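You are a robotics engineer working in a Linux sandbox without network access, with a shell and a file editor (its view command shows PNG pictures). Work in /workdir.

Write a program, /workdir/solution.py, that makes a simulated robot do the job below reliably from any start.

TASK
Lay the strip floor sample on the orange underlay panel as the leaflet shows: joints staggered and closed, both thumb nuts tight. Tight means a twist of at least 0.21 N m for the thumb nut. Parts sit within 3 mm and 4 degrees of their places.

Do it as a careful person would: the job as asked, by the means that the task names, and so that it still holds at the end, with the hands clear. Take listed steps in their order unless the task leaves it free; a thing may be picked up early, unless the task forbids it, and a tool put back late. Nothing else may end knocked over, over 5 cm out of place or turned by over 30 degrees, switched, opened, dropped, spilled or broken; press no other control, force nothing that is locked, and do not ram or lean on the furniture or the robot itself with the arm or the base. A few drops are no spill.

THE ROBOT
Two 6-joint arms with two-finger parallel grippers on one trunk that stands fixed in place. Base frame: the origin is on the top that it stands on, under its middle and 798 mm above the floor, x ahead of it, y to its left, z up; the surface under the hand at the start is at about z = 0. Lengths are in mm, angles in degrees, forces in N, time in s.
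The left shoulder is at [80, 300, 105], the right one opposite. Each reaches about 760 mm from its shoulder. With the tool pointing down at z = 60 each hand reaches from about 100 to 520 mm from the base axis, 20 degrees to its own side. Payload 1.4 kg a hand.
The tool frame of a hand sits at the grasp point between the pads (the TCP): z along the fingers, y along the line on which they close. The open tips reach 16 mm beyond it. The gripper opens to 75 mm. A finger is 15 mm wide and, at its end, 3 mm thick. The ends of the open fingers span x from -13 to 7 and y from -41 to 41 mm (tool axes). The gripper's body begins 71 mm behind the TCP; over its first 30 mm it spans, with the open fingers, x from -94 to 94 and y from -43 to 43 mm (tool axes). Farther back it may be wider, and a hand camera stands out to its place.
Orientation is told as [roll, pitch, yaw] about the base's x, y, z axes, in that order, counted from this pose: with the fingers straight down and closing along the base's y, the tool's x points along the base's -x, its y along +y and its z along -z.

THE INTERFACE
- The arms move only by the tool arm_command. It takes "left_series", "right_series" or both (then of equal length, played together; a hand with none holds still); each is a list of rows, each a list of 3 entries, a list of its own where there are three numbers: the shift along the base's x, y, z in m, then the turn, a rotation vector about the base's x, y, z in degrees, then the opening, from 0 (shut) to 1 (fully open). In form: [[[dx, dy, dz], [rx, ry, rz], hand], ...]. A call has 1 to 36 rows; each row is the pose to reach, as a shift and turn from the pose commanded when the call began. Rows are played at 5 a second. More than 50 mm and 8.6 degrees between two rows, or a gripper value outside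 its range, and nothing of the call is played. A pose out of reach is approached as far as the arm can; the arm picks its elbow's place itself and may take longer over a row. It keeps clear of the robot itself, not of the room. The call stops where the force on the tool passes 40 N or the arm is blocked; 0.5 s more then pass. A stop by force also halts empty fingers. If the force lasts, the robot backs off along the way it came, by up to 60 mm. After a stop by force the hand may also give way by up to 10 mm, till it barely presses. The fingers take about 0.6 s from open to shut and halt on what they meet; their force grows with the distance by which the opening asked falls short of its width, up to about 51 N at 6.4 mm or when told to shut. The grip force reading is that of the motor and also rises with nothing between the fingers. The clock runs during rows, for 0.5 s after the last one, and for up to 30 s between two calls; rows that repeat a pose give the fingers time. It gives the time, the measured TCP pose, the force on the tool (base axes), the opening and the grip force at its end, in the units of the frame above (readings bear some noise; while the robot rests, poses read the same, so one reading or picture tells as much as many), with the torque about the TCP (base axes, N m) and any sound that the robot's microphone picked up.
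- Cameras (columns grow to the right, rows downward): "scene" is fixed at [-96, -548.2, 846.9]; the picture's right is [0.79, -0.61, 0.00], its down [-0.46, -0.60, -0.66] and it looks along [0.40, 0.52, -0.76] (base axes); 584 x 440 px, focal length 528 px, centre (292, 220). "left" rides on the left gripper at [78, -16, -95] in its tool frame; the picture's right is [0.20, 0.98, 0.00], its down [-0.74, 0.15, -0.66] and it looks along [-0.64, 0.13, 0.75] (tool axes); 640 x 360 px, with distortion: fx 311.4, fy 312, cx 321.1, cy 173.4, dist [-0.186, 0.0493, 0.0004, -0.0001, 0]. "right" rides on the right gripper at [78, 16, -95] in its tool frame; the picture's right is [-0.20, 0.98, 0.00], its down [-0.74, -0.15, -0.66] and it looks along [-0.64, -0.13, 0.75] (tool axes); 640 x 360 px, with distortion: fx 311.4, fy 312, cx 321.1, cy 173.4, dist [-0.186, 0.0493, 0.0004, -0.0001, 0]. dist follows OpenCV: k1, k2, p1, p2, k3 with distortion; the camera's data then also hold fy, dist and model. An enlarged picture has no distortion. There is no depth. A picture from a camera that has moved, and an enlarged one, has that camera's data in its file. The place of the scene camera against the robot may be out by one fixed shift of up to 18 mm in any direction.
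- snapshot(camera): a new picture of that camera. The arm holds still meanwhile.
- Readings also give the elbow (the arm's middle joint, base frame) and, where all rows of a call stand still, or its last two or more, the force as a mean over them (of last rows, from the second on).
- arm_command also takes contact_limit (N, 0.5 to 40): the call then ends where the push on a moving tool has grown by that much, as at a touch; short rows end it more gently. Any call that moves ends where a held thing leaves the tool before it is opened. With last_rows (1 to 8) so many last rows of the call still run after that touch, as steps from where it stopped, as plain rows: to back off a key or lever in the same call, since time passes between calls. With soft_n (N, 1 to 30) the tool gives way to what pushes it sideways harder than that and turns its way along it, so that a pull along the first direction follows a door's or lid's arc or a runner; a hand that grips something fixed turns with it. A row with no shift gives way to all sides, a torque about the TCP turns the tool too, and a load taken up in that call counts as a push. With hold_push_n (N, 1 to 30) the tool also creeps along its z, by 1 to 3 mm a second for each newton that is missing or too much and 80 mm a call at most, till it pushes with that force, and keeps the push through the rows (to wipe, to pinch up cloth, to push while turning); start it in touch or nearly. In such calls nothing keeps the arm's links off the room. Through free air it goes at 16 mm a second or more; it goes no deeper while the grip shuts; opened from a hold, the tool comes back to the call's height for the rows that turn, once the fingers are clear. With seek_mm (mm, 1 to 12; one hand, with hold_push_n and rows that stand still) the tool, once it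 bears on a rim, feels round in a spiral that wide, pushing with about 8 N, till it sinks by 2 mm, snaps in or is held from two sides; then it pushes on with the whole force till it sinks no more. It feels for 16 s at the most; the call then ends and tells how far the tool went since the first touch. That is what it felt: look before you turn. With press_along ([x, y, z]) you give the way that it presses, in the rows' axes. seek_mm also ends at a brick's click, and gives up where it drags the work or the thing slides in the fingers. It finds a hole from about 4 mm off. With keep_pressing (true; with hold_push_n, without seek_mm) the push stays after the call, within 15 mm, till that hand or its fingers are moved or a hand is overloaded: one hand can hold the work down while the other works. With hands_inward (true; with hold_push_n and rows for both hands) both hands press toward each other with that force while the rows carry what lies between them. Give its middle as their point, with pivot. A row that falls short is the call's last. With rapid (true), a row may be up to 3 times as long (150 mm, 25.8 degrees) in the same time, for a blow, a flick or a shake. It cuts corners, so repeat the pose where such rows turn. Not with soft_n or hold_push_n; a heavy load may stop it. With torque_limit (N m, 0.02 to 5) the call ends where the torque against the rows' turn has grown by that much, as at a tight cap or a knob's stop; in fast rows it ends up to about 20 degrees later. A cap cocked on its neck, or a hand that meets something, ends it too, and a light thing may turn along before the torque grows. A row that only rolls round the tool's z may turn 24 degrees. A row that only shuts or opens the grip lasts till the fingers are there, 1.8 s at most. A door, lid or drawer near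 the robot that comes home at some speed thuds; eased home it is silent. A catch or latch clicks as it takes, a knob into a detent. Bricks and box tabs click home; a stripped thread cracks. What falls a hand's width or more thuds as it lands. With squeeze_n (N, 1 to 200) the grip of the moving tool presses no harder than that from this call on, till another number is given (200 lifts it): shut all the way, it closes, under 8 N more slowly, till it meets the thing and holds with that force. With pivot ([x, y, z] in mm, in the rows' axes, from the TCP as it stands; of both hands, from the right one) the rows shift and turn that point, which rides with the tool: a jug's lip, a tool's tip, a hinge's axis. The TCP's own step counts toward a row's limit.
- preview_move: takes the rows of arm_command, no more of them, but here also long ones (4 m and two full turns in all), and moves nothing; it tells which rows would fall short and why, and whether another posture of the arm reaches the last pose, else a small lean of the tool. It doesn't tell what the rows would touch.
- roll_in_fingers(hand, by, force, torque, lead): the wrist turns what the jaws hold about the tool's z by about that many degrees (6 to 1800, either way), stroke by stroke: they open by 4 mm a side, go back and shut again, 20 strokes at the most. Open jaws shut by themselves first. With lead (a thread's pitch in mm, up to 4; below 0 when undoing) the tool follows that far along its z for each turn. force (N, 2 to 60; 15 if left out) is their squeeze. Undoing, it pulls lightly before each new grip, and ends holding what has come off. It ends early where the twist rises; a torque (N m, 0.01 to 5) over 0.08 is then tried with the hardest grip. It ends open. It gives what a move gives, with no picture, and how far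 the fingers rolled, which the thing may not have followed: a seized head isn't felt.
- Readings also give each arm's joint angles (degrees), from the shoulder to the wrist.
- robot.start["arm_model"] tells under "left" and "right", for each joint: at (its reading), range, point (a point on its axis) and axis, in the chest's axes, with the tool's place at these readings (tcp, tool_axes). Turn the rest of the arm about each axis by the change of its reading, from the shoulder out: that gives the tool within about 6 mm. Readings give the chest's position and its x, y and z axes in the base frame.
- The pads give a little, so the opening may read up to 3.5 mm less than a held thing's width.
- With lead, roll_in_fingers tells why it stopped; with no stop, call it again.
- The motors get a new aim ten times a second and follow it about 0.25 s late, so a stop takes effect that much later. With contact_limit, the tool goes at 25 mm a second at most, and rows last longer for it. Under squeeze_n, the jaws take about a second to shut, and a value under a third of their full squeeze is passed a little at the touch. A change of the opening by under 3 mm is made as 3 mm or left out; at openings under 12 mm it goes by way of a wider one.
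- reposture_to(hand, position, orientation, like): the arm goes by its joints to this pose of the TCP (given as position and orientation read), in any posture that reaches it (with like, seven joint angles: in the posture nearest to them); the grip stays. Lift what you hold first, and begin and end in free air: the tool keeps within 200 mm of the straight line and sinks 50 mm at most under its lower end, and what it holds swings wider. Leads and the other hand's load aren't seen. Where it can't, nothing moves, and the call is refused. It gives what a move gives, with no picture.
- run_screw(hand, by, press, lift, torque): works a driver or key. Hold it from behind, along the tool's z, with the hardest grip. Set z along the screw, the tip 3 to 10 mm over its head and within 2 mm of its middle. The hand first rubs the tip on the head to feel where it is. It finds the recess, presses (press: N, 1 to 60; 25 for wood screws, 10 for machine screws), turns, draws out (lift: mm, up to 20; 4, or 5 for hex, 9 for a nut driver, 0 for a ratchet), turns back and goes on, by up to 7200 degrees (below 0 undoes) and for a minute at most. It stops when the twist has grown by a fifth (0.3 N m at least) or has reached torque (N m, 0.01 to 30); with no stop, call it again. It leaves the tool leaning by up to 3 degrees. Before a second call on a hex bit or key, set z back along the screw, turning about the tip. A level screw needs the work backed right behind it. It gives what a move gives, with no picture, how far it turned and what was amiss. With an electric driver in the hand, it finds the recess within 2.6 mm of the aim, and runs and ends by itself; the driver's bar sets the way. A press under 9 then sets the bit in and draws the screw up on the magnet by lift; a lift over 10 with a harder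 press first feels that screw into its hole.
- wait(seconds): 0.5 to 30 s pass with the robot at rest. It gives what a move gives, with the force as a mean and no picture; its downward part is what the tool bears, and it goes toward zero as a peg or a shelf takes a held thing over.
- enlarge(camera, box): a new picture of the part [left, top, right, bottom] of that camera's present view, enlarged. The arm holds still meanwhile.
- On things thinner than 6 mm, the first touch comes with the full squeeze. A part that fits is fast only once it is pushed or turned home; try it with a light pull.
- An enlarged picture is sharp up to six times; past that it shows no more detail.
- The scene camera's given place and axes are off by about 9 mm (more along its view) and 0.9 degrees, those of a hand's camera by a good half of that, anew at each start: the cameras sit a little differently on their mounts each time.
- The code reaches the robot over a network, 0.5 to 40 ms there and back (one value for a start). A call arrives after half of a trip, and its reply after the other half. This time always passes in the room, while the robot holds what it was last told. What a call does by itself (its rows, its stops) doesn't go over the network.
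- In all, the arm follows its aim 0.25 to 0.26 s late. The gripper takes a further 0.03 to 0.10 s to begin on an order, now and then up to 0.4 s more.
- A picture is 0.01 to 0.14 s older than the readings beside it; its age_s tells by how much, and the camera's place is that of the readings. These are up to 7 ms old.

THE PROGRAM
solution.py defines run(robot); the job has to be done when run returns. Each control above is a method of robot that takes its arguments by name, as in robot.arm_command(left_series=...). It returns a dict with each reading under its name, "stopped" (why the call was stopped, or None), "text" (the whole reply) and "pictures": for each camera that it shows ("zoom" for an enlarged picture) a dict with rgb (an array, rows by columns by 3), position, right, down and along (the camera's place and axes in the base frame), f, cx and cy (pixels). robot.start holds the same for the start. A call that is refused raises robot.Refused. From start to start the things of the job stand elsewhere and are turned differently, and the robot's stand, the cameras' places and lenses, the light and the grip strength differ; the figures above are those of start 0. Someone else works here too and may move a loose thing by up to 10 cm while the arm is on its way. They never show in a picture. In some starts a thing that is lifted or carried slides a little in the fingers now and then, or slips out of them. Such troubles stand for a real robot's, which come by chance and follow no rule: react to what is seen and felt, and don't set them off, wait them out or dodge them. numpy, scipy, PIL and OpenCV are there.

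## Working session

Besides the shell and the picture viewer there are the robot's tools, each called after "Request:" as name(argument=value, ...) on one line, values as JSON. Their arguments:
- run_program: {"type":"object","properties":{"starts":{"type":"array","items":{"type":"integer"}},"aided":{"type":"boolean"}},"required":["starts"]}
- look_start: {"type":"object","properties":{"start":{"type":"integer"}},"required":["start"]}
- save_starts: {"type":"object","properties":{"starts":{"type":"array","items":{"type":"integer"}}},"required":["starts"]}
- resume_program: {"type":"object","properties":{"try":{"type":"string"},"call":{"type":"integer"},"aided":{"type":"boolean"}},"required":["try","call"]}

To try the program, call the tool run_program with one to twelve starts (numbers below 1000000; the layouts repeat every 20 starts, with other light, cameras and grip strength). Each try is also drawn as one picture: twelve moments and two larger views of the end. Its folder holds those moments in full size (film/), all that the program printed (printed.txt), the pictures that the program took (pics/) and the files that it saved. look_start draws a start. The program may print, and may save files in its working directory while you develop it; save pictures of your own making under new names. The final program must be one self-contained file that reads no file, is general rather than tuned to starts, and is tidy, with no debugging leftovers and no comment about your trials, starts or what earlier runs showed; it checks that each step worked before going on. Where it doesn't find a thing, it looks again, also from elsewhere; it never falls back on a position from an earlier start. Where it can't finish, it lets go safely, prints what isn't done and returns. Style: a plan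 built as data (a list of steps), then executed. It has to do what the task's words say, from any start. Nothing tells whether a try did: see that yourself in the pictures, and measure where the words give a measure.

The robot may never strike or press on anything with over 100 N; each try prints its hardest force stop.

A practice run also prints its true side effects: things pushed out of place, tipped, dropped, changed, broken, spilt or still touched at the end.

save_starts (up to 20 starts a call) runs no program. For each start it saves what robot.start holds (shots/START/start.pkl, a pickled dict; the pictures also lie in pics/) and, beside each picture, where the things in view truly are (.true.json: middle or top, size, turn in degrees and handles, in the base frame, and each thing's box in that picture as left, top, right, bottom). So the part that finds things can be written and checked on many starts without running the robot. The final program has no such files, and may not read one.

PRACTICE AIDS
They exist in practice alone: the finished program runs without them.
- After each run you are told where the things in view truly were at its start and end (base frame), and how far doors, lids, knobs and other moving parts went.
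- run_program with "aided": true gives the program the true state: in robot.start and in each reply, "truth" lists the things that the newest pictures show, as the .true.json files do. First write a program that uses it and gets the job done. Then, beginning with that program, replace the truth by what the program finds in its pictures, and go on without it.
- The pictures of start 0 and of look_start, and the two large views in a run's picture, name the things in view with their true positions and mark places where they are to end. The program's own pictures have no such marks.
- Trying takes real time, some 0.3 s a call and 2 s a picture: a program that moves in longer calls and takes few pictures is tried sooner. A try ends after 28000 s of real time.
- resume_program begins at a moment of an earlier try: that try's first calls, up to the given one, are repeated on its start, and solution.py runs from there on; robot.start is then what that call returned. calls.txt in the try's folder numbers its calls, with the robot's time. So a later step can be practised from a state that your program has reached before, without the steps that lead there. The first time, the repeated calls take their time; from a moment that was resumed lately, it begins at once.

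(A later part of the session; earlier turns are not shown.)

```bash
cd /workdir; cat src/s5*.py
```

```text
# ---------------------------------------------------------------- the work place

class Ground:
    """The height of whatever stands on the table, in cells of a millimetre."""

    LOW, HIGH = np.array([-150, -850]), np.array([850, 850])
    XS, YS = np.arange(LOW[0], HIGH[0])[:, None], np.arange(LOW[1], HIGH[1])[None]

    def __init__(self, things, bare=False, least=0):
        """Unless the ground is bare, what lies away from the things of the job is taken to be tall."""
        heights = np.zeros(self.HIGH - self.LOW, np.float32)
        if not bare:
            self.assume(heights, things)
        for thing in things:
            for box in thing.shape.boxes:
                self.draw(heights, apply(thing.pose, box), thing.pose[:3, :3])
        self.maps = {0: np.maximum(heights, least)}

    def assume(self, heights, things):
        known = {thing.shape: thing for thing in things}
        heights[:] = 55
        for thing in things:
            margin = {BOARD: (120, 100, 0), LEAFLET: 0}.get(thing.shape, 45)
            outline = apply(thing.pose, grid(*zip(thing.shape.low - margin, thing.shape.high + margin)))
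            cv2.fillConvexPoly(heights, cv2.convexHull(np.array([self.cell(point) for point in outline])), 0)
        if LEAFLET not in known:
            foot = known[BOARD].pose[X, 3] + 205 if BOARD in known else 530
            np.maximum(heights, np.clip((self.XS - foot) * 2.3, 0, 280), out=heights, casting="unsafe")
        heights[np.hypot(self.XS - 60, np.abs(self.YS) - 300) < 40] = 170
        heights[np.hypot(self.XS, self.YS) < 55] = 1000

    def cell(self, point):
        return tuple(int(v) for v in np.round(point[:2] - self.LOW)[::-1])

    def draw(self, heights, corners, axes):
        low = np.clip(np.floor(corners[:, :2].min(0)).astype(int) - self.LOW, 0, heights.shape)
        high = np.clip(np.ceil(corners[:, :2].max(0)).astype(int) + 1 - self.LOW, 0, heights.shape)
        patch = heights[low[0]:high[0], low[1]:high[1]]
        if not patch.size:
            return
        inside = np.zeros(patch.shape, np.uint8)
        outline = np.round(corners[:, :2] - self.LOW - low)[:, ::-1].astype(np.int32)
        cv2.fillConvexPoly(inside, cv2.convexHull(outline), 1)
        xs, ys = self.XS[low[0]:high[0]], self.YS[:, low[1]:high[1]]
        top = np.full(patch.shape, corners[:, Z].max())
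        for normal in np.r_[axes.T, -axes.T]:
            if normal[Z] > 0.2:
                top = np.minimum(top, ((corners @ normal).max() - normal[X] * xs - normal[Y] * ys) / normal[Z])
        np.maximum(patch, top * inside, out=patch)

    def heights(self, points, margin=0):
        """The height of the tallest thing within the margin of each point."""
        if margin not in self.maps:
            square = round(margin * 0.41)
            grown = cv2.dilate(self.maps[0], np.ones((2 * square + 1,) * 2, np.uint8))
            cross = cv2.getStructuringElement(cv2.MORPH_CROSS, (3, 3))
            self.maps[margin] = cv2.dilate(grown, cross, iterations=margin - square)
        at = np.clip(points[..., :2] - self.LOW + 0.5, 0, self.HIGH - self.LOW - 1).astype(np.int32)
        return self.maps[margin][at[..., 0], at[..., 1]]

    def room(self, points, margin):
        """The least height of a list of points over everything that lies within the margin."""
        return (points[..., Z] - self.heights(points, margin)).min(-1)


class Cell:
    """The robot and what is known about the table before it."""

    HIGH_POSTURE = np.array([-8, 88, 62.0])

    def __init__(self, robot):
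        self.robot, self.mishaps = robot, (Trouble, robot.Refused, np.linalg.LinAlgError)
        self.arms = [Arm(robot, "left"), Arm(robot, "right")]
        self.panel = self.board = self.leaflet = None
        self.parts, self.laid, self.disproved = [], [], []
        self.sure, self.setbacks = False, 0
        self.random = np.random.default_rng(0)
        self.chart = None

    def other(self, arm):
        return self.arms[arm is self.arms[0]]

    def nearest_arm(self, thing):
        return min(self.arms, key=lambda arm: norm(arm.foot[:3, 3] - thing.centre))

    def fixtures(self):
        return [thing for thing in (self.panel, self.board, self.leaflet) if thing]

    def things(self):
        return self.fixtures() + self.parts + self.laid

    def all_but(self, part):
        return [thing for thing in self.things() if thing is not part]

    def bare_ground(self):
        """The height map of what loose parts may lie on."""
        return Ground([self.panel, self.board] + self.laid, bare=True)

    def ground(self):
        """The height map as things stand now; while their places are in doubt, all of it is tall."""
        key = self.sure, np.round([thing.pose for thing in self.things()], 1).tobytes()
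        if self.chart is None or self.chart[0] != key:
            self.chart = key, Ground(self.things(), least=0 if self.sure else 90)
        return self.chart[1]

    def ground_without(self, part, more=()):
        """The height map with the part lifted off, and with more things."""
        sunk = Thing(part.shape, shift(z=-200) @ part.pose)
        return Ground([sunk if thing is part else thing for thing in self.things()] + list(more))

    def on_panel(self, part):
        return np.abs(apply(inv(self.panel.pose), part.centre)[:2]).max() < 128

    def give_up(self, part, reason):
        """Takes a part off the list of those whose places are known."""
        self.parts.remove(part)
        self.disproved.append(part)
        raise Trouble(reason % part.shape.name)

    def move_panel(self, pose):
        """Takes note of where the panel is, with all that lies on it."""
        change = levelled(pose, BOARD_TOP) @ inv(self.panel.pose)
        riding = [part for part in self.parts if self.on_panel(part)]
        for thing in [self.panel] + self.laid + riding:
            thing.pose = change @ thing.pose

    # -- moving

    def headroom(self, arm, q, margin=18):
        """How high the arm, its hand and what it holds stay over everything near."""
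        points = np.r_[both_fingers(np.r_[FINGER_ENDS[::9], FINGER_ROOTS[::3]], arm.width), GRIPPER_BODY[::2]]
        if arm.load:
            shape = arm.load.shape
            outline = grid(*(spaced(low, high, 20) for low, high in zip(shape.low, shape.high)))
            points = np.r_[points, apply(arm.load.pose, outline)]
        return self.ground().room(np.concatenate([apply(arm.tool(q), points), arm.limbs(q)], -2), margin)

    def gap(self, arm, q, other_q=None):
        """How far the arm keeps from the other one."""
        other = self.other(arm)
        theirs = other.bones(other.q if other_q is None else other_q)
        return norm(arm.bones(q)[..., None, :] - theirs[..., None, :, :]).min((-1, -2)) - 125

    def ascents(self, arm, q):
        """The ways straight up from a posture that touch nothing, each longer than the one before."""
        steps = [q] + [arm.raised(q, height) for height in (15, 30, 50, 75, 105, 140)]
        least = min(self.headroom(arm, q, 4), 12) - 3
        ways = (joined(steps[:count + 1]) for count in range(len(steps)))
        return list(itertools.takewhile(lambda way: self.headroom(arm, way, 1).min() > least, ways))

    def route(self, arm, start, goal):
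        """The legs of a way from start to goal: straight up, across over everything, and down; or None."""
        ascents = [self.ascents(arm, q) for q in (start, goal)]
        high = [np.r_[q[0], self.HIGH_POSTURE, q[4:]] for q in (start, goal)]
        drawn_in = [np.r_[np.clip(q[0], -40, 40), self.HIGH_POSTURE + (-15, 0, 10), 0, q[5]] for q in (start, goal)]
        least_gap = min(0, self.gap(arm, np.array([start, goal])).min() - 3)
        for margin, wanted in ((18, 24), (9, 18), (5, 12)):
            ups, downs = ([way for way in ways if self.headroom(arm, way[-1], margin) > wanted] for ways in ascents)
            pairs = sorted(itertools.product(ups, downs), key=lambda pair: len(pair[0]) ** 2 + len(pair[1]) ** 2)
            for stops in ([], high[:1], high[1:], high, drawn_in[:1], drawn_in[1:], drawn_in):
                for up, down in pairs[:6] + pairs[6::4]:
                    across = joined([up[-1]] + stops + [down[-1]])
                    if (self.headroom(arm, across, margin).min() > wanted
                            and self.gap(arm, np.r_[up, across, down]).min() > least_gap):
                        return [leg for leg in (up, across, down[::-1]) if len(leg) > 1]
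        return None

    def travel(self, arm, goal):
        """Takes the arm through free air to these joint angles, with the other arm out of its way."""
        self.park(self.other(arm))
        legs = self.route(arm, arm.q, goal)
        if legs is None:
            raise Trouble("no free way for the %s arm" % arm.name)
        arm.untrim()
        arm.follow(*legs, ending=np.zeros((2, 6)))
        if norm(between(arm.read_pose(goal), arm.read_pose(arm.q))[:3]) > 30:
            raise Trouble("the %s arm didn't get through" % arm.name)

    def parking(self, arm):
        return np.r_[55 * arm.side, self.HIGH_POSTURE, 0, 0]

    def parked(self, arm):
        return np.abs(arm.q - self.parking(arm))[:4].max() < 5

    def park(self, arm):
        if not self.parked(arm):
            arm.drift = np.eye(4)
            legs = self.route(arm, arm.q, np.r_[self.parking(arm)[:5], arm.q[5]])
            if legs is None:
                raise Trouble("the %s arm can't get out of the way" % arm.name)
            arm.untrim()
            arm.follow(*legs)

    # -- looking

    def look(self, arm, at_load=False):
        """A picture from the hand's camera, once the arm is at rest."""
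        arm.rest()
        view = View(self.robot.snapshot(camera=arm.name)["pictures"][arm.name], arm.camera(arm.q))
        view.arm, view.q = arm, arm.q
        view.cover(arm.blinds(not at_load), 2 if arm.calibrated else 6)
        return view

    def blank_view(self, arm):
        """A view that only serves to tell what the hand's camera would show."""
        view = View(self.robot.start["pictures"][arm.name], np.eye(4))
        view.cover(arm.blinds(), 3)
        cv2.rectangle(view.covered, (0, 0), view.size.tolist(), 1, 28)
        return view

    def postures(self, arm, count):
        """Random safe postures in which the camera looks down on the table."""
        low, high = (-70, -30, 45, 35, -65, -112), (70, 50, 125, 84, 65, 112)
        q = self.random.uniform(low, high, (count, 6))
        camera = arm.camera(q)
        q = q[(camera[:, Z, Z] < -0.6) & (camera[:, Z, 3] > 200) & (camera[:, X, 3] > 130) & (arm.leeway(q) > 3)]
        room = np.concatenate([self.headroom(arm, some) for some in np.array_split(q, 8)])
        return q[(room > 45) & (self.gap(arm, q, self.parking(self.other(arm))) > 30)]

    def viewpoints(self, arm, points, near, distance, unlike=()):
        """Gives safe postures, best first, not far from a given one, in which the camera shows the points steeply."""
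        middle = points.mean(0)
        low, high = (-180, 0, 0.75, -180, -20, -15), (180, 58, 1.7, 180, 2, 15)
        azimuth, slant, away, roll, nod, glance = self.random.uniform(low, high, (9000, 6)).T
        cameras = (shift(*middle) @ spin(Z, azimuth) @ spin(Y, slant) @ shift(z=away * distance) @ FINGERS_DOWN
                   @ spin(Z, roll) @ spin(X, nod) @ spin(Y, glance))
        q = arm.joints(cameras @ inv(arm.camera_in_tool()))
        usable = arm.leeway(q) > 3
        usable[usable] = self.gap(arm, q[usable], self.parking(self.other(arm))) > 10
        q, eyes = q[usable], cameras[usable, :3, 3]
        cost = (12 * (1 - self.prospect(arm, q, points)[0].mean(1)) + (np.log(away[usable]) * 4) ** 2
                + 8 * np.maximum(0.88 - np.cos(slant[usable] * RAD), 0) + np.abs(q - near).max(1) / 60
                + np.maximum(50 - q[:, 2], 0) / 15)
        for view in unlike:
            cost += 2 * np.maximum(1 - norm(unit(eyes - middle) - unit(view.eye - middle)) / 0.5, 0)
        for first in range(0, len(q), 200):
            some = q[np.argsort(cost)[first:first + 200]]
            yield from some[self.headroom(arm, some) > 25]

    def prospect(self, arm, q, points):
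        """Which points the camera would show from each posture, and how far away they would be."""
        view, local = self.blank_view(arm), apply(inv(arm.camera(q)), points)
        return view.shows(view.lens(local)), norm(local)

    def tour(self, arm, postures):
        """Gives a picture from each of the postures that can be got to, the nearest first."""
        pending = list(postures)
        while pending:
            q = pending.pop(int(np.argmin([np.abs(q - arm.q).max() for q in pending])))
            if self.route(arm, arm.q, q) is not None:
                self.travel(arm, q)
                yield self.look(arm)

    def scan(self, arm, spots, count, earlier=()):
        """Takes that many pictures, chosen so that each spot is seen steeply and more than once."""
        self.park(self.other(arm))
        pool = self.postures(arm, 16000)
        shown, distance = self.prospect(arm, pool, spots)
        height = arm.camera(pool)[:, Z, 3:]
        worth = shown * np.minimum(1, 330 / distance) * (height / distance) ** 2
        total, chosen = np.zeros(len(spots)), []
        for view in earlier:
            distance = norm(spots - view.eye)
            total += view.shows(view.pixels(spots)) * np.minimum(1, 330 / distance) * (view.eye[Z] / distance) ** 2
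        for _ in range(count):
            best = int(np.argmax(np.sqrt(total + worth + 0.05).sum(1)))
            total, worth[best] = total + worth[best], 0
            chosen.append(pool[best])
        return list(self.tour(arm, chosen))


def spot_panel(view):
    """The panel as one picture shows it, found by its orange underlay, or None."""
    overhead = Overhead((120, -480), (680, 480), 5)
    colours, shown = overhead.picture(view, BOARD_TOP + UNDERLAY)
    red, green, blue = np.moveaxis(colours, -1, 0)
    orange = np.where(shown, red - green, 0)
    if shown.sum() < 1500:
        return None
    level = 0.72 * np.percentile(orange[shown], 96)
    merit = np.where(shown, np.clip((orange - level) / 15, -1, 1), 0)
    (mean, x, y, yaw), = overhead.peaks(lambda yaw: overhead.filled(merit, (240, 236), yaw), range(0, 90, 4))
    if mean < 0.3:
        return None
    tries = []
    for quarter in range(4):
        panel = Thing(PANEL, flat(x, y, BOARD_TOP, yaw + 90 * quarter) @ shift(y=11))
        for spread in ((10, 10, 12, 3, 3, 2.5), (3, 3, 5, 1.5, 1.5, 0.7)):
            fit(panel, [view], spread)
        tries.append(panel)
    tries.sort(key=lambda panel: -panel.score)
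    dev.say('spot', round(mean, 2), x, y, yaw, [(round(p.score, 2), p.seen) for p in tries])  #dev
    return tries[0] if tries[0].score > max(0.55, tries[1].score + 0.06) else None


Sighting = collections.namedtuple("Sighting", "view pose weight score")


class Calibration:
    """Finds the errors of both arms' readings, and the panel's pose, from pictures of the panel."""

    COUNT = len(ERROR_SPREAD)
    SPREAD = np.r_[ERROR_SPREAD, ERROR_SPREAD, 200, 200, 100]
    USUAL = np.r_[USUAL_ERRORS, USUAL_ERRORS, 0, 0, 0]
    UNMODELLED = np.diag(np.array([0.6, 0.6, 0.5, 0.15, 0.15, 0.1]) ** 2)

    def __init__(self, cell):
        self.cell, self.sightings = cell, []
        self.state, self.covariance = self.USUAL, np.diag(self.SPREAD ** 2)
        self.first_pose = None

    def panel_pose(self, state):
        return self.first_pose @ flat(state[..., -3], state[..., -2], 0, state[..., -1])

    def expected(self, arm, q, state):
        """The panel's pose in the camera's frame."""
        first = self.COUNT * self.cell.arms.index(arm)
        return inv(arm.camera(q, state[..., first:first + self.COUNT])) @ self.panel_pose(state)

    def slopes(self, arm, q):
        """How the panel, as seen from each posture, would move in its own frame with the unknowns."""
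        nudged = self.expected(arm, q[..., None, :], self.state + np.eye(len(self.state)) * 0.01)
        return np.swapaxes(untwist(inv(self.expected(arm, q, self.state))[..., None, :, :] @ nudged), -1, -2) * 100

    def add(self, view, panel):
        if self.first_pose is None:
            self.first_pose = levelled(panel.pose, BOARD_TOP)
        noise = 2 * np.linalg.inv(panel.information + np.eye(6) * 1e-3) + self.UNMODELLED
        new = Sighting(view, inv(view.pose) @ panel.pose, np.linalg.cholesky(np.linalg.inv(noise)).T, panel.score)
        self.sightings = [sighting for sighting in self.sightings if sighting.view is not view] + [new]
        self.solve()

    def misses(self, state):
        rows = []
        for arm in self.cell.arms:
            own = [(entry.view.q, entry.pose, entry.weight) for entry in self.sightings if entry.view.arm is arm]
            if own:
                q, seen, weight = (np.array(column) for column in zip(*own))
                miss = untwist(inv(self.expected(arm, q, state[..., None, :])) @ seen)
                rows.append((weight @ miss[..., None])[..., 0])
        return np.concatenate(rows, -2)

    def solve(self):
        """Least squares in which a picture counts the less, the worse it agrees with the rest."""
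        for number in range(5):
            miss = self.misses(self.state + np.r_[[0 * self.state], np.eye(len(self.state)) * 0.01])
            trust = 1 / np.sqrt(1 + (miss[0] ** 2).sum(-1, keepdims=True) / 25) if number > 1 else 1
            miss = (miss * trust).reshape(len(miss), -1)
            slope = (miss[1:] - miss[0]).T * 100
            self.covariance = np.linalg.inv(slope.T @ slope + np.diag(self.SPREAD ** -2.0))
            self.state = self.state - self.covariance @ (slope.T @ miss[0] + (self.state - self.USUAL) / self.SPREAD ** 2)
        for number, arm in enumerate(self.cell.arms):
            arm.errors = self.state[number * self.COUNT:(number + 1) * self.COUNT]
        self.cell.panel = Thing(PANEL, self.panel_pose(self.state))

    def knows(self, arm):
        return sum(sighting.view.arm is arm for sighting in self.sightings)

    def learn(self, view):
        """Looks for the panel where it should be in the view, and learns from where it is."""
        view.pose = view.arm.camera(view.q)
        slope = self.slopes(view.arm, view.q)
        spread = 1.5 * slope @ self.covariance @ slope.T + 4 * self.UNMODELLED
        panel = fit(Thing(PANEL, self.cell.panel.pose), [view], spread, effort=1.5)
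        if panel.seen > 110 and panel.score > 0.4:
            fit(panel, [view], (3, 3, 4, 0.9, 0.9, 0.6))
        dev.say('learn', view.arm.name, round(panel.score, 2), panel.seen, untwist(inv(self.cell.panel.pose) @ panel.pose))  #dev
        if panel.seen > 110 and panel.score > 0.62:
            self.add(view, panel)

    def weed(self):
        """Forgets the pictures that disagree with the rest."""
        self.sightings.sort(key=lambda sighting: self.cell.arms.index(sighting.view.arm))
        misses = (self.misses(self.state) ** 2).sum(-1)
        if misses.max() > 40 and len(misses) > 1:
            del self.sightings[int(misses.argmax())]
            self.solve()
            self.weed()

    def start(self, views):
        """Finds the panel in some of one arm's views, beginning with the view that most others bear out."""
        for view in views:
            view.pose = view.arm.camera(view.q)
        found = [(spot_panel(view), view, view.pose) for view in views]
        found = sorted((entry for entry in found if entry[0]), key=lambda entry: -entry[0].score)
        if self.sightings:
            found = [entry for entry in found if abs(untwist(inv(self.cell.panel.pose) @ entry[0].pose)[5]) < 25]
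        before, outcomes = (self.sightings, self.state, self.first_pose), []
        for panel, first, pose in found[:3]:
            self.sightings, self.state, self.first_pose = before
            first.pose = pose
            self.add(first, panel)
            for view in sorted(views, key=lambda view: norm(view.q - first.q))[1:]:
                self.learn(view)
            self.weed()
            merit = sum(sighting.score - 0.6 for sighting in self.sightings)
            outcomes.append((merit, self.sightings, self.state, self.first_pose))
        if outcomes:
            _, self.sightings, self.state, self.first_pose = max(outcomes, key=lambda outcome: outcome[0])
            self.solve()
        return bool(outcomes)

    def refine(self, arm, count):
        """Takes pictures of the panel from the postures that tell most, and returns them."""
        cell, views = self.cell, []
        pool = cell.postures(arm, 16000)
        rim = grid((-125, 0, 125), (-125, 0, 120), [UNDERLAY])
        shown, distance = cell.prospect(arm, pool, apply(cell.panel.pose, rim))
        pool = pool[(shown.sum(1) >= 6) & (distance[:, 4] < 430)][:250]
        slopes, covariance, chosen = self.slopes(arm, pool), self.covariance, []
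        for _ in range(min(count, len(pool))):
            totals = slopes @ covariance @ np.swapaxes(slopes, 1, 2) + 2 * self.UNMODELLED
            best = int(np.argmax(np.linalg.slogdet(totals)[1]))
            gain = covariance @ slopes[best].T
            covariance = covariance - gain @ np.linalg.solve(totals[best], gain.T)
            chosen.append(pool[best])
        for view in cell.tour(arm, chosen):
            self.learn(view)
            self.weed()
            views.append(view)
        return views


def calibrate(cell):
    """Finds the panel and calibrates both arms on it; returns the pictures taken on the way."""
    cell.panel = None
    for arm in cell.arms:
        arm.errors, arm.calibrated = USUAL_ERRORS, False
        arm.follow(joined([arm.q, np.r_[arm.q[0], cell.HIGH_POSTURE, arm.q[4:]]]))
        arm.anchor(cell.parking(arm))
    calibration, views = Calibration(cell), []
    for arm in cell.arms:
        spots = grid(spaced(130, 680, 50), spaced(-150, 620, 50) * arm.side, [15])
        own = cell.scan(arm, spots, 6)
        views += own
        for _ in range(3):
            if calibration.start(own):
                break
            own = cell.scan(arm, grid(spaced(200, 560, 40), spaced(-300, 300, 40), [15]), 3)
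            views += own
        else:
            raise Trouble("the %s camera doesn't find the panel" % arm.name)
        for count in (6, 3, 3):
            if count == 6 or calibration.knows(arm) < 7:
                views += calibration.refine(arm, count)
        if calibration.knows(arm) < 5:
            raise Trouble("the %s arm could not be calibrated" % arm.name)
        arm.calibrated = True
        cell.park(arm)
    for view in views:
        view.cover(view.arm.blinds(), 2)
        calibration.learn(view)
    calibration.weed()
    for view in views:
        view.pose = view.arm.camera(view.q)
    dev.say('misses', (calibration.misses(calibration.state) ** 2).sum(-1), calibration.state)  #dev
    return views
```

```bash
cd /workdir; cat src/s6*.py
```

```text
# ---------------------------------------------------------------- finding things

STOCK = {SKIRTING: 1, LONG: 4, THRESHOLD: 1, SHORT: 4, NUT: 2}
# The rectangle that each part shows from above, and the ways in which it may lie on a footprint.
OUTLINES = {SKIRTING: (240, 34), THRESHOLD: (240, 47), LONG: (145, 46), SHORT: (95, 46), NUT: (22, 22)}
WAYS = {SKIRTING: [((240, 22), np.eye(4)), ((240, 50), shift(0, -25, 11) @ spin(X, -90)),
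                   ((240, 38), shift(0, 22, 11) @ spin(X, 90))],
        THRESHOLD: [((240, 44), shift(y=2))], LONG: [((145, 45), shift(y=-2))], SHORT: [((95, 45), shift(y=-2))]}


def blueness(red, green, blue):
    return (blue - red) / (red + green + blue)


def find_board(cell, views):
    """The blue board under the panel."""
    middle = cell.panel.centre
    overhead = Overhead(middle - (420, 620, 0), middle + (420, 620, 0), 8)
    hue = overhead.blend(views, BOARD_TOP, blueness)
    wood, blue = np.nanpercentile(hue, (35, 93))
    merit = np.nan_to_num(np.clip(((hue - wood) / (blue - wood) - 0.75) * 5, -0.4, 1))
    merit[overhead.under(cell.panel, 0)] = 1
    (_, x, y, yaw), = overhead.peaks(lambda yaw: overhead.filled(merit, (760, 380), yaw), range(-180, 0, 2))
    board = Thing(BOARD, flat(x, y, 0, yaw))
    fit(board, best_views(board, views, 12), (10, 10, 0.5, 0.05, 0.05, 1.5), [cell.panel])
    dev.say('board', round(board.score, 2), board.pose[:3, 3], yaw_of(board.pose))  #dev
    board.pose = levelled(board.pose, 0)
    return board if board.score > 0.45 else None


def find_leaflet(cell, views):
    """The leaflet that leans behind the board."""
    tries = []
    for along, yaw in itertools.product((-70, -25, 25, 70), (-5, 5)):
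        leaflet = Thing(LEAFLET, cell.board.pose @ flat(along, 253, 0, yaw) @ spin(X, LEAFLET_SLOPE))
        seeing = best_views(leaflet, views, 7)
        for across, turn in ((18, 3.5), (4, 1)):
            fit(leaflet, seeing, level_spread(leaflet.pose, across, 1, 0.5, turn), [cell.panel], 0.6)
        tries.append(leaflet)
    leaflet = max(tries, key=lambda leaflet: leaflet.score)
    dev.say('leaflet', np.array([t.score for t in tries]), leaflet.pose[:3, 3], yaw_of(leaflet.pose))  #dev
    return leaflet if leaflet.score > 0.55 else None


def resting_poses(ground, size, x, y, yaw):
    """The poses in which a flat bottom of that size may rest on the ground about there."""
    spots = grid(spaced(2 - size[0] / 2, size[0] / 2 - 2, 4), spaced(2 - size[1] / 2, size[1] / 2 - 2, 4), [0])
    heights = np.round(ground.heights(apply(flat(x, y, 0, yaw), spots)))
    if np.ptp(heights) < 2:
        return [flat(x, y, heights.max(), yaw)]
    poses = []
    for u, v in ((0, 0), (5, 0), (-5, 0), (0, 5), (0, -5)):
        plane = linprog((u, v, 1), -np.c_[spots[:, :2], np.ones(len(spots))], -heights, bounds=(None, None)).x
        pose = flat(x, y, plane[2], yaw) @ twist(np.r_[0, 0, 0, np.arctan([plane[1], -plane[0]]) / RAD, 0])
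        if tilt_of(pose) < 30 and all(norm(untwist(inv(pose) @ other)[3:]) > 3.5 for other in poses):
            poses.append(pose)
    return poses or [flat(x, y, heights.max(), yaw)]


def nut_poses(ground, x, y):
    """The poses in which a nut may rest about there: upright, on a stud, or leaning on a step."""
    ring = apply(spin(Z, np.arange(0, 360, 15)), (17, 0, 0))
    heights = ground.heights(ring + (x, y, 0))
    on_stud = spaced(heights.max(), ground.heights(np.array([x, y]), 4), 3)
    poses = [flat(x, y, z, 0) for z in np.unique(np.round([heights.min(), *on_stud]))]
    if np.ptp(heights) > 2:
        uphill = (ring * (heights - heights.mean())[:, None]).sum(0)
        for lean, rise in ((13, 9), (28, 11), (46, 12)):
            pose = flat(x, y, heights.min() + rise, np.arctan2(uphill[Y], uphill[X]) / RAD)
            poses.append(pose @ spin(Y, -lean) @ shift(z=-NUT_HEIGHT / 2))
    return poses


def quality(thing):
    """A score that is low unless much of a nut shows, or both ends of a long part match as well."""
    if thing.shape is NUT:
        return thing.score * min(thing.seen / 60, 1)
    return min(thing.score, (thing.score + min(thing.ends)) / 2 + 0.05)


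def ranked_fits(shape, poses, views, others):
    """The matches that the shape makes when it starts from each of these poses, the best first."""
    tries = [Thing(shape, pose) for pose in poses]
    views = best_views(tries[0], views, 6)
    for thing in tries:
        tilt = 5 if shape is NUT else 0.4 + 2 * (np.abs(thing.pose[Z, :3]).max() < 0.9995)
        spread = level_spread(thing.pose, {NUT: 3, SKIRTING: 3.5}.get(shape, 2.2), 1, tilt, 2)
        spread[X, X] += (shape.radius / 30) ** 2
        fit(thing, views, spread, others, 0.25)
    return sorted(tries, key=quality, reverse=True)


def other_poses(ground, thing):
    """All the poses in which the part might lie where it is thought to be."""
    return lying_poses(ground, thing.shape, *thing.centre[:2], yaw_of(thing.pose))


def inner_points(thing):
    return apply(thing.pose, grid(*(spaced(low + 5, high - 5, 9) for low, high in zip(thing.shape.low, thing.shape.high))))


def overlap(thing, other):
    """Whether two things claim the same space."""
    for a, b in ((thing, other), (other, thing)):
        local = apply(inv(b.pose), inner_points(a))
        if ((local > b.shape.low) & (local < b.shape.high)).all(1).any():
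            return True
    return False


def lying_poses(ground, shape, x, y, yaw):
    """The poses in which a part may lie about there, with its length along that yaw."""
    if shape is NUT:
        return nut_poses(ground, x, y)
    return [pose @ spin(Z, turn) @ way for size, way in WAYS[shape]
            for pose in resting_poses(ground, size, x, y, yaw) for turn in (0, 180)]


class Search:
    """Looks for parts in the views, between two corners of the table."""

    def __init__(self, cell, views, low, high, on_panel):
        self.cell, self.views, self.overhead = cell, views, Overhead(low, high, 2)
        self.ground = cell.bare_ground()
        self.floors = np.array([6] + on_panel * [BOARD_TOP + UNDERLAY, BOARD_TOP + UNDERLAY + STRIP_HEIGHT])
        points = self.overhead.points(0)
        self.floor = np.abs(self.ground.heights(points)[..., None] - self.floors).argmin(-1)
        self.edges = self.overhead.edges(views, np.r_[20, 23, 27, 31, self.floors[1:] + 18])
        self.allowed = on_panel | ~self.overhead.under(cell.panel, 10)
        if cell.leaflet:
            local = apply(inv(levelled(cell.leaflet.pose, 0)), points)
            self.allowed &= (local[..., Y] < -5) | (np.abs(local[..., X]) > 205 + local[..., Y] / 3)
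        self.found = []

    def map(self, rise, feature):
        values = np.choose(self.floor, [self.overhead.blend(self.views, z + rise, feature) for z in self.floors])
        return np.where(self.allowed, values, np.nan)

    def rating(self, shape):
        """What rates the places of a part: the skirting's lack of colour, a nut's yellow, else an outline."""
        overhead, size = self.overhead, OUTLINES[shape]
        if shape is SKIRTING:
            board = overhead.blend(self.views, BOARD_TOP, blueness)[overhead.under(self.cell.board, 0)]
            grey = np.nanpercentile(board, 75) - 0.1
            white = self.map(24, lambda red, green, blue: green * np.clip(np.maximum(
                1.4 - np.abs(blueness(red, green, blue) - grey) / 0.06, (blue - 215) / 20), 0, 1))
            return lambda yaw: overhead.stands_out(white, size, yaw, 10)
        if shape is NUT:
            yellow = self.map(11, lambda red, green, blue: np.clip(green - 0.3 * red - 0.7 * blue, 10, 45))
            return lambda yaw: overhead.stands_out(yellow, size, yaw, 4)
        return lambda yaw: overhead.outlined(self.edges, size, yaw)

    def candidates(self, shape, count):
        """The shape fitted at the best rated places, down to a share of the merit of the best that matches."""
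        yaws, others = [0] if shape is NUT else range(0, 180, 3), self.cell.things() + self.found
        number, apart, share = {NUT: (3 + 2 * count, 30, 0.15), SKIRTING: (10, 70, 0.8)}.get(
            shape, (3 + 2 * count, 30, 0.55))
        least = 0
        for merit, x, y, yaw in self.overhead.peaks(self.rating(shape), yaws, number, self.allowed, (apart, 22)):
            if merit > least:
                spots = grid([0], (-9, 0, 9) if shape in (SKIRTING, THRESHOLD) else [0], [0])
                poses = [pose for spot in apply(flat(x, y, 0, yaw), spots)
                         for pose in lying_poses(self.ground, shape, *spot[:2], yaw)]
                thing = ranked_fits(shape, poses, self.views, others)[0]
                if thing.score > 0.42 and quality(thing) < 0.7:
                    again = ranked_fits(shape, other_poses(self.ground, thing), self.views, others)[0]
                    thing = max(thing, again, key=quality)
                least = max(least, merit * share * (self.credit(thing) > 0.6))
                thing.merit = merit  #dev
                dev.G.setdefault('cand', []).append(thing)  #dev
                yield thing

    def take(self, thing):
        self.found.append(thing)
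        local = apply(inv(thing.pose), self.overhead.points(thing.centre[Z])) - thing.shape.centre
        beyond = (np.abs(local) - (thing.shape.high - thing.shape.centre)).max(-1)
        self.allowed &= beyond > 0
        self.edges[beyond < 4] = 0

    def credit(self, thing):
        """The quality of a match; less where a close look has found nothing, and none inside the ground."""
        points = inner_points(thing)
        if (points[:, Z] + 5 < self.ground.heights(points)).mean() > 0.3:
            return 0
        return quality(thing) - 0.12 * any(overlap(thing, other) for other in self.cell.disproved[-3:])

    def find(self, wanted, doubtful):
        """The parts that show well enough, at most so many of each shape as are wanted."""
        for shape in (shape for shape in STOCK if wanted.get(shape)):
            things = list(self.candidates(shape, wanted[shape])) + [thing for thing in doubtful if thing.shape is shape]
            for thing in sorted(things, key=self.credit, reverse=True):
                if (self.credit(thing) > 0.54 and sum(other.shape is shape for other in self.found) < wanted[shape]
                        and not any(overlap(thing, other) for other in self.cell.parts + self.found)):
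                    self.take(thing)
        return self.found


def sight_panel(cell, views, pose, spread, others=()):
    """The panel fitted from a pose, with what is laid on it standing in the way."""
    laid = [Thing(thing.shape, pose @ inv(cell.panel.pose) @ thing.pose) for thing in cell.laid]
    return fit(Thing(PANEL, pose), views, spread, laid + cell.parts + list(others))


def refind_panel(cell, views):
    """Looks for the panel where it was, then round about; tells whether it was found."""
    views, spread = best_views(cell.panel, views, 6), (3, 3, 0.5, 0.1, 0.1, 1)
    panel = sight_panel(cell, views, cell.panel.pose, spread)
    if panel.score < 0.62:
        middle, yaw = cell.panel.centre, yaw_of(cell.panel.pose)
        overhead = Overhead(middle - 330, middle + 330, 3)
        edges = overhead.edges(views, BOARD_TOP + np.array([0, UNDERLAY, RAIL_TOP, WALL_TOP]))
        near = np.hypot(overhead.xs - middle[X], overhead.ys - middle[Y]) < 150
        peaks = overhead.peaks(lambda turn: overhead.outlined(edges, (262, 255), turn),
                               yaw + np.arange(-45, 45, 1.5), 8, near, (12, 12))
        tries = [sight_panel(cell, views, flat(x, y, BOARD_TOP, turn + quarter), (5, 5, 0.5, 0.1, 0.1, 1.5))
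                 for _, x, y, turn in peaks for quarter in (0, -90, 90)]
        panel = sight_panel(cell, views, max(tries + [panel], key=lambda panel: panel.score).pose, spread)
    dev.note('refind', cell, panel, views, untwist(inv(cell.panel.pose) @ panel.pose))  #dev
    if panel.score > 0.55:
        cell.move_panel(panel.pose)
    return panel.score > 0.55


def missing_parts(cell):
    known = collections.Counter(thing.shape for thing in cell.parts + cell.laid + [arm.load for arm in cell.arms] if thing)
    return {shape: count - known[shape] for shape, count in STOCK.items() if count > known[shape]}


def take_stock(cell, views=()):
    """Finds where the panel and all loose parts are now, looking again while something is missing."""
    cell.sure, views, fresh = False, list(views), not views
    for arm in cell.arms:
        arm.drift = np.eye(4)
    middle = cell.board.centre
    low, high = np.array([0, middle[Y] - 600, 0]), middle + (370, 600, 0)
    for attempt in range(4):
        for arm in cell.arms:
            nearest = 60 if attempt else 140
            spots = grid(spaced(nearest, middle[X] + 270, 40), spaced(-60, 500, 40) * arm.side + middle[Y], [15])
            views += cell.scan(arm, spots, 5 if fresh and not attempt else 2, views)
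        if not refind_panel(cell, views):
            continue
        known = [ranked_fits(part.shape, [part.pose], views, cell.all_but(part))[0] for part in cell.parts]
        cell.parts = [part for part in known if quality(part) > 0.66]
        if missing_parts(cell):
            search = Search(cell, views, low, high, fresh or attempt > 0)
            cell.parts += search.find(missing_parts(cell), [part for part in known if part not in cell.parts])
        dev.say('stock', [(p.shape.name[:3], *p.centre.round().tolist(), round(yaw_of(p.pose)), round(quality(p), 2)) for p in cell.parts])  #dev
        if not missing_parts(cell):
            break
    else:
        if not refind_panel(cell, views):
            raise Trouble("the panel is not to be found")
    cell.sure = True


def survey(cell):
    """Calibrates the arms and finds everything on the table."""
    for last in (False, False, True):
        try:
            views = calibrate(cell)
            break
        except cell.mishaps as trouble:
            if last:
                raise
            print("Calibrating anew: %s" % trouble)
    for _ in range(3):
        cell.board = find_board(cell, views)
        if cell.board:
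            cell.leaflet = find_leaflet(cell, views)
            return take_stock(cell, views)
        for arm in cell.arms:
            views += cell.scan(arm, grid(spaced(130, 680, 50), spaced(-150, 620, 50) * arm.side, [15]), 3, views)
    raise Trouble("the work board is not to be found")
```

```bash
cd /workdir; cat src/s7*.py
```

```text
# ---------------------------------------------------------------- choosing grips

# A move takes a part with the tool at a pose in the part's frame, to its goal or to a new grip.
Move = collections.namedtuple("Move", "cost part arm grip width staged")


class Grips:
    """The ways to take a shape from above as it lies in a frame: tool poses in its own frame, with their costs.

    A rough grip meets the faces at a slant, and only serves to bring a part nearer. A grip costs
    more if the hand's camera sees no end or hole of the part from close by.
    """

    def __init__(self, shape, width, offsets, depths, slant, pitches=range(-36, 37, 6), lying=np.eye(4)):
        turns, leans = [0] if shape is NUT else (0, 180), np.unique(np.linspace(-slant, slant, 5))
        turn, offset, depth, pitch, lean = grid(turns, offsets, depths, pitches, leans).T
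        poses = spin(X, lean) @ spin(Z, turn) @ spin(Y, pitch) @ FINGERS_DOWN @ shift(-1, 0, -10)
        lowest = apply(poses, both_fingers(FINGER_ENDS, width + 10))[..., Z].min(-1)
        poses = inv(lying) @ shift(offset, apply(lying, shape.centre)[Y], depth - lowest) @ poses
        cost = (2 * offset / shape.high[X]) ** 2 + (pitch / 25) ** 2 + np.abs(depth - depths[0]) / 5 + np.abs(lean) / 3
        if shape is not NUT:
            mark = STUD_X + 4 if shape is THRESHOLD else shape.high[X]
            marks = apply(inv(poses), grid((-mark, mark), [0], [min(shape.high[Z], 25)])) - (78, 0, -95)
            bearings = np.arctan2(-marks[..., X], marks[..., Z]) / RAD
            cost += (2 + shape.high[X] / 100) * ~((bearings > 16) & (bearings < 52)).any(-1)
        body = apply(poses, GRIPPER_BODY)
        clear = ~((body > shape.low - 6) & (body < shape.high + 6)).all(-1).any(-1)
        self.width, self.poses, self.cost, self.rough = width, poses[clear], cost[clear], lean[clear] != 0


def righting_grips(lying, depths):
    """Grips near an end of a skirting on its back or face, to stand it up with that end jutting over an edge."""
    grips = Grips(SKIRTING, 50, (-90, -75, 75, 90), depths, 0, lying=lying)
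    inward = -np.sign(grips.poses[:, X, 3])
    grips.cost += 5 * (grips.poses[:, X, X] * inward < 0) + 15 * np.maximum(0.4 - grips.poses[:, X, Z] * inward, 0)
    return grips


RIGHTING_GRIPS = {-1: righting_grips(WAYS[SKIRTING][1][1], [2.2]), 1: righting_grips(WAYS[SKIRTING][2][1], (4, 11.5))}
GRIPS = {LONG: Grips(LONG, 50, range(-50, 51, 10), (2.5, 5.5), 10),
         SHORT: Grips(SHORT, 50, range(-30, 31, 10), (2.5, 5.5), 10),
         THRESHOLD: Grips(THRESHOLD, 49, (-65, -50, -25, 0, 25, 50, 65), (5, 7.5), 6),
         SKIRTING: Grips(SKIRTING, 22, range(-75, 76, 25), (14, 7, 24), 14),
         NUT: Grips(NUT, 29.5, [0], (3.5, 6), 14, range(-66, 67, 6))}
OPEN_TO_TAKE, OPEN_TO_LEAVE, STRAIGHT_RISE, HELD_SLACK, DRAW_BACK = 13.0, 4.0, 20.0, 3.0, 42.0


def outline_points(thing):
    low, high = thing.shape.low, thing.shape.high
    return apply(thing.pose, grid(spaced(low[X], high[X], 25), (low[Y], high[Y]), [high[Z]]))


def grips_for(part):
    rising = part.pose[Z, Y]
    return RIGHTING_GRIPS[np.sign(rising)] if part.shape is SKIRTING and abs(rising) > 0.7 else GRIPS[part.shape]


def held_grip(arm):
    """The grip that the arm has on its load, as a list of one; raised a little, since fingers may graze the floor."""
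    return shift(z=HELD_SLACK) @ inv(arm.load.pose)[None]


def reach_cost(arm, tools, rise=STRAIGHT_RISE):
    """What it costs to be at each tool pose and a little above it: near a limit or a foot, or stretched out."""
    q = arm.joints(tools)
    leeway = np.minimum(arm.leeway(q), arm.leeway(arm.joints(shift(z=rise) @ tools)))
    stretch = np.maximum(60 - q[..., 2], 0) / 10
    body = apply(tools, grid((-94, -30, 30, 94), (-43, 43), [-85]))
    own, other = (np.hypot(body[..., X] - 60, body[..., Y] - y * arm.side).min(-1) for y in (300, -300))
    cost = 10 / np.maximum(leeway, 1) + stretch ** 2 + np.maximum(100 - other, 0) / 4
    return np.where((leeway > 1) & (own > 68) & (other > 76), cost, np.inf)


def room_cost(arm, ground, tools, openings):
    """What it costs in clearance to have the hand at each tool pose, with each of the openings."""
    ends = apply(tools, np.concatenate([both_fingers(FINGER_ENDS, opening) for opening in openings]))
    roots, body = apply(tools, both_fingers(FINGER_ROOTS, max(openings))), apply(tools, GRIPPER_BODY)
    bulk = np.minimum(ground.room(roots, 5) + 3, ground.room(body, 10))
    cost = 0.8 * (ground.room(ends, 3) < 1) + 0.5 * (ground.room(ends, 5) < 1) + 12 / np.maximum(bulk, 1)
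    free = (ground.room(ends, 1) > 1.2) & (bulk > 6)
    free[free] = ground.room(arm.limbs(arm.joints(tools[free])), 18) > 6
    return np.where(free, cost, np.inf)


def turned_copies(shape, pose):
    """The poses that are all the same for the part."""
    return pose @ spin(Z, np.arange(0, 360, 15.0)) if shape is NUT else pose[None]


def hold_costs(arm, ground, tools, openings, rise=STRAIGHT_RISE):
    cost = reach_cost(arm, tools, rise)
    near = np.isfinite(cost)
    if near.any():
        cost[near] += room_cost(arm, ground, tools[near], openings)
    return cost


def leaning_copies(shape, pose):
    """A level pose and others, rolled a little about the part's length, that spare a hand some reach; with costs."""
    steps = np.array([0, -1, 1, -2, 2] if shape in (LONG, SHORT) else [0, -1, 1])
    rolled = spin(X, steps * (6 if shape in (LONG, SHORT) else 3))
    return pose @ shift(z=-apply(rolled, shape.corners)[..., Z].min(-1)) @ rolled, 3.5 * np.abs(steps)


def best_strokes(costs):
    """From the costs of the turned copies of grips on a nut: the cost and the angle of a clockwise stroke from each."""
    worst = np.maximum.accumulate([np.roll(costs, step, 0) for step in range(16)])[4:]
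    angles = 15.0 * np.arange(4, 16)
    totals = worst + 600 / angles[:, None, None]
    return totals.min(0), angles[totals.argmin(0)]


def staging_poses(ground, shape, jutting):
    """Level places where a part can be put down for a new grip; if it may jut out, only its middle is borne."""
    gap, turn = (15, 10) if jutting else (30, 30 if shape is NUT else 20)
    levels = np.array([0, BOARD_TOP, BOARD_TOP + UNDERLAY, BOARD_TOP + UNDERLAY + STRIP_HEIGHT])
    x, y, yaw = grid(spaced(170, 500, gap), spaced(-480, 480, gap), range(0, 360, turn)).T
    floor = ground.heights(np.c_[x, y])
    poses = flat(x, y, floor, yaw)[np.abs(floor[:, None] - levels[3 * jutting:]).min(-1) < 1.5]
    reach = shape.high + (4, 4, 0)
    spots = grid(spaced(-reach[X], reach[X], 15), spaced(-reach[Y], reach[Y], 15), [0])
    bearing = np.abs(spots[:, X]) < (20 if jutting else np.inf)
    spots, floor = apply(poses, spots), poses[:, Z, 3]
    return poses[(ground.heights(spots, 10).max(-1) < floor + 1.5) & (ground.heights(spots[:, bearing]).min(-1) > floor - 1.5)]


class Planner:
    """Finds the cheapest way to bring a part to a goal: in one move, or by way of a new grip.

    With no goal the part is to be put beside the panel. After a setback some chance is mixed into
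    the costs, so that the same way isn't chosen again.
    """

    def __init__(self, cell, shape, goal=None, ground=None):
        self.cell, self.shape, self.grips, self.ground = cell, shape, GRIPS[shape], ground or cell.ground()
        self.goals, self.laying = None, {arm: np.full(len(self.grips.cost), np.inf) for arm in cell.arms}
        if goal is None:
            return
        self.goals, self.lean_costs = (turned_copies(shape, goal), None) if shape is NUT else leaning_copies(shape, goal)
        for arm, costs in self.laying.items():
            costs[~self.grips.rough] = self.laying_costs(arm, self.grips.poses[~self.grips.rough]).min(0)
            costs += self.chance() + self.chance(len(costs))

    def chance(self, count=None):
        return self.cell.random.uniform(0, min(self.cell.setbacks, 4), count)

    def strokes(self, arm, grips):
        """The cost and the angle of a stroke with each grip on a nut, from each goal."""
        openings = self.grips.width + np.array([0, OPEN_TO_TAKE])
        return best_strokes(hold_costs(arm, self.ground, self.goals[:, None] @ grips, openings, 13))

    def laying_costs(self, arm, grips):
        """The cost of each grip at each goal."""
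        if self.shape is NUT:
            return self.strokes(arm, grips)[0]
        costs, openings = np.full((len(self.goals), len(grips)), np.inf), self.grips.width + np.array([0, OPEN_TO_LEAVE])
        for row, goal, extra in zip(costs, self.goals, self.lean_costs):
            open_ = costs.min(0) > extra + 1
            if open_.any():
                row[open_] = extra + hold_costs(arm, self.ground, goal @ grips[open_], openings)
        return costs

    def held_goal(self, arm):
        """The best goal for the part that the arm holds, or None."""
        costs = self.laying_costs(arm, held_grip(arm))[:, 0]
        return self.goals[costs.argmin()] if arm.grip_width == self.grips.width and np.isfinite(costs.min()) else None

    def taking(self, arm, part, ground):
        """The cost of each grip on the part where it lies, and each grip in the frame of its pose."""
        grips = grips_for(part)
        poses = turned_copies(self.shape, np.eye(4))[:, None] @ grips.poses
        sunk = np.clip(-ground.room(part.corners, 0), 0, 2)
        costs = hold_costs(arm, ground, shift(z=sunk) @ part.pose @ poses, grips.width + np.array([0, OPEN_TO_TAKE]))
        return costs.min(0) + grips.cost, poses[costs.argmin(0), np.arange(costs.shape[1])]

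    @staticmethod
    def shortlist(grips, costs):
        """The numbers of the cheapest grip and of a few others that differ from it."""
        costs, chosen = costs.copy(), []
        while len(chosen) < 5 and np.isfinite(costs).any():
            chosen.append(int(costs.argmin()))
            steps = between(grips.poses[chosen[-1]], grips.poses)
            costs[(norm(steps[:, 3:]) < 14) & (norm(steps[:, :3]) < 100)] = np.inf
        return chosen

    def stages(self, ground, width):
        """The places for a new grip on a part that is held across that width, and what it costs to go on from each."""
        stages = staging_poses(ground, self.shape, width != self.grips.width)
        onward = np.full(len(stages), 5.0 if self.shape is NUT else 60.0)
        for arm, laying in self.laying.items() if self.shape is not NUT else ():
            for number in self.shortlist(self.grips, laying + self.grips.cost):
                tools = stages @ self.grips.poses[number]
                costs = reach_cost(arm, tools, 35) + laying[number] + self.grips.cost[number]
                better = np.flatnonzero(costs < onward)
                costs = costs[better] + room_cost(arm, ground, tools[better], [self.grips.width + OPEN_TO_TAKE + 4])
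                onward[better] = np.minimum(onward[better], costs)
        if self.goals is None and width == self.grips.width:
            onward = np.where(norm(stages[:, :2, 3] - self.cell.panel.centre[:2]) > 200 + self.shape.radius, 3.0, np.inf)
        off_middle = norm(stages[:, :2, 3] - self.cell.panel.centre[:2] * 0.85)
        return stages, onward + stages[:, Z, 3] / 30 + off_middle / 250 + self.chance(len(stages))

    def best_stage(self, arm, grip, width, ground, stages, onward, slack=HELD_SLACK):
        """The cost of the best place to leave a part that is held so, and the tool's pose there."""
        if self.shape is NUT:
            grip = spin(Z, -np.arctan2(-grip[X, Y], grip[Y, Y]) / RAD) @ grip
            pitch = np.arctan2(-grip[X, Z], -grip[Z, Z]) / RAD
            relief = np.clip(pitch, -30, 30) - pitch
            stages = stages @ shift(z=9 * abs(np.sin(relief * RAD))) @ spin(Y, relief)
            onward = onward + abs(relief) / 8
        tools = stages @ grip
        costs = reach_cost(arm, tools, 35) + onward
        costs[ground.room(apply(tools, both_fingers(FINGER_ENDS[::9], width)), 2) < -slack] = np.inf
        near = np.argsort(costs)[:150]
        if not len(near):
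            return np.inf, None
        costs = costs[near] + room_cost(arm, ground, shift(z=slack) @ tools[near], width + np.array([0, OPEN_TO_TAKE]))
        if width != self.grips.width:
            drawn_back = shift(z=slack) @ tools[near] @ shift(z=-DRAW_BACK)
            costs[np.isinf(hold_costs(arm, ground, drawn_back, [width + OPEN_TO_TAKE]))] = np.inf
            costs[self.cell.gap(arm, arm.joints(drawn_back), self.cell.parking(self.cell.other(arm))) < 10] = np.inf
        return costs.min(), tools[near[costs.argmin()]]

    def best_move(self, parts):
        moves, options = [Move(np.inf, parts[0], None, None, 0, True)], []
        for part in parts:
            ground, grips = self.cell.ground_without(part), grips_for(part)
            for arm in self.cell.arms:
                costs, poses = self.taking(arm, part, ground)
                costs += self.chance()
                if grips is self.grips:
                    best = np.argmin(costs + self.laying[arm])
                    moves.append(Move(costs[best] + self.laying[arm][best], part, arm, poses[best], grips.width, False))
                options += [Move(costs[number], part, arm, poses[number], grips.width, True)
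                            for number in self.shortlist(grips, costs)]
        if min(move.cost for move in moves) > 12 and options:
            options.sort(key=lambda option: option.cost)
            stages = self.stages(self.cell.ground_without(options[0].part), options[0].width)
            for option in options[:10]:
                ground = self.cell.ground_without(option.part)
                onward = self.best_stage(option.arm, option.grip, option.width, ground, *stages)[0]
                moves.append(option._replace(cost=7 + option.cost + onward))
        return min(moves, key=lambda move: move.cost)


def pushing_poses(shape, side, opening, along, depth):
    """Poses of the hand, in the part's frame, in which the fingers just touch that side (-1 or 1) of it."""
    pitches, turns = ([0], (90, 270)) if opening else (range(-30, 31, 10), range(0, 360, 15))
    lean, pitch, turn = grid(range(-40, 41, 10), pitches, turns).T
    poses = spin(X, lean) @ spin(Y, pitch) @ spin(Z, turn) @ FINGERS_DOWN
    points = apply(poses, both_fingers(finger_points(-8, 16, 1.5), opening))
    rise = depth - points[..., Z].min(-1)
    heights = points[..., Z] + rise[:, None]
    gaps = np.min([np.where((heights > box[:, Z].min()) & (heights < box[:, Z].max()),
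                            side * points[..., Y] - (side * box[:, Y]).max(), np.inf) for box in shape.boxes], 0)
    touching = np.exp(gaps.min(-1, keepdims=True) - gaps)
    middle = (points[..., X] * touching).sum(-1) / touching.sum(-1)
    return shift(along - middle, -side * gaps.min(-1), rise) @ poses


Push = collections.namedtuple("Push", "part arm opening start end")
# Openings, and places along a part, with which to push it: two fingers far apart push it straightest.
STRAIGHT_PUSHES = [(60, 0), (60, -10), (60, 10), (72, 0), (40, 0), (40, -10), (40, 10), (24, -7), (24, 7),
                   (0, 0), (0, -12), (0, 12)]


def plan_push(cell, part, frame, side, stroke, depth, back_off, contacts=STRAIGHT_PUSHES):
    """The best way to push a part by a stroke, on that side (-1 or 1) of the y axis of a frame."""
    ground, best = cell.ground_without(part), (np.inf, None)
    for opening, along in contacts:
        touches = pushing_poses(part.shape, side, opening, along, depth)
        starts, ends = (frame @ shift(y=side * y) @ touches for y in (back_off, -stroke))
        for arm in cell.arms:
            cost = (reach_cost(arm, starts) + reach_cost(arm, ends) + np.abs(arm.joints(starts) - arm.q).max(1) / 90
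                    + (1 + touches[:, Z, Z]) * 8 + cell.parked(arm) + abs(along) / 12 + 8 * (1 - opening / 72) ** 3)
            near = np.argsort(cost)[:60]
            cost = (cost[near] + 2 * room_cost(arm, ground, starts[near], [opening])
                    + room_cost(arm, ground, ends[near], [opening]))
            if cost.min() < best[0]:
                best = cost.min(), Push(part, arm, opening, starts[near[cost.argmin()]], ends[near[cost.argmin()]])
    if best[1] is None:
        raise Trouble("no way to push the %s" % part.shape.name)
    return best[1]


def plan_shove(cell, part):
    """The push that leaves a flat part easiest to take: in its middle, which shifts it, or near an end, which turns it."""
    frame, half = levelled(part.pose, max(BOARD_TOP, part.corners[:, Z].min())), part.shape.high[X]
    planner, ground, options = Planner(cell, part.shape), cell.ground_without(part), []
    for side, end in itertools.product((-1, 1), (0, -1, 1)):
        pivot = shift(-0.45 * end * half)
        change = pivot @ spin(Z, -32 * side * end) @ inv(pivot) if end else shift(y=-45 * side)
        after = Thing(part.shape, frame @ change @ inv(frame) @ part.pose)
        if ground.heights(outline_points(after), 3).max() < part.pose[Z, 3] + 4:
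            feet = [apply(inv(after.pose), arm.foot[:3, 3]) for arm in cell.arms]
            cost = min(min(planner.taking(arm, after, ground)[0].min(), 60) + (norm(foot) + abs(foot[Y])) / 20
                       for arm, foot in zip(cell.arms, feet))
            stroke, contacts = (0.72 * half, [(0, 0.75 * end * half)]) if end else (45, STRAIGHT_PUSHES)
            options.append((cost, side, stroke, contacts))
            dev.G.setdefault('after', {})[side, contacts[0]] = after  #dev
    for _, side, stroke, contacts in sorted(options):
        with contextlib.suppress(Trouble):
            dev.G['chosen'] = dev.G['after'][side, contacts[0]]  #dev
            dev.say('shove', side, stroke, contacts[0], part.centre, yaw_of(part.pose))  #dev
            return plan_push(cell, part, frame, side, stroke, 2.5, 12, contacts)
    return None
```

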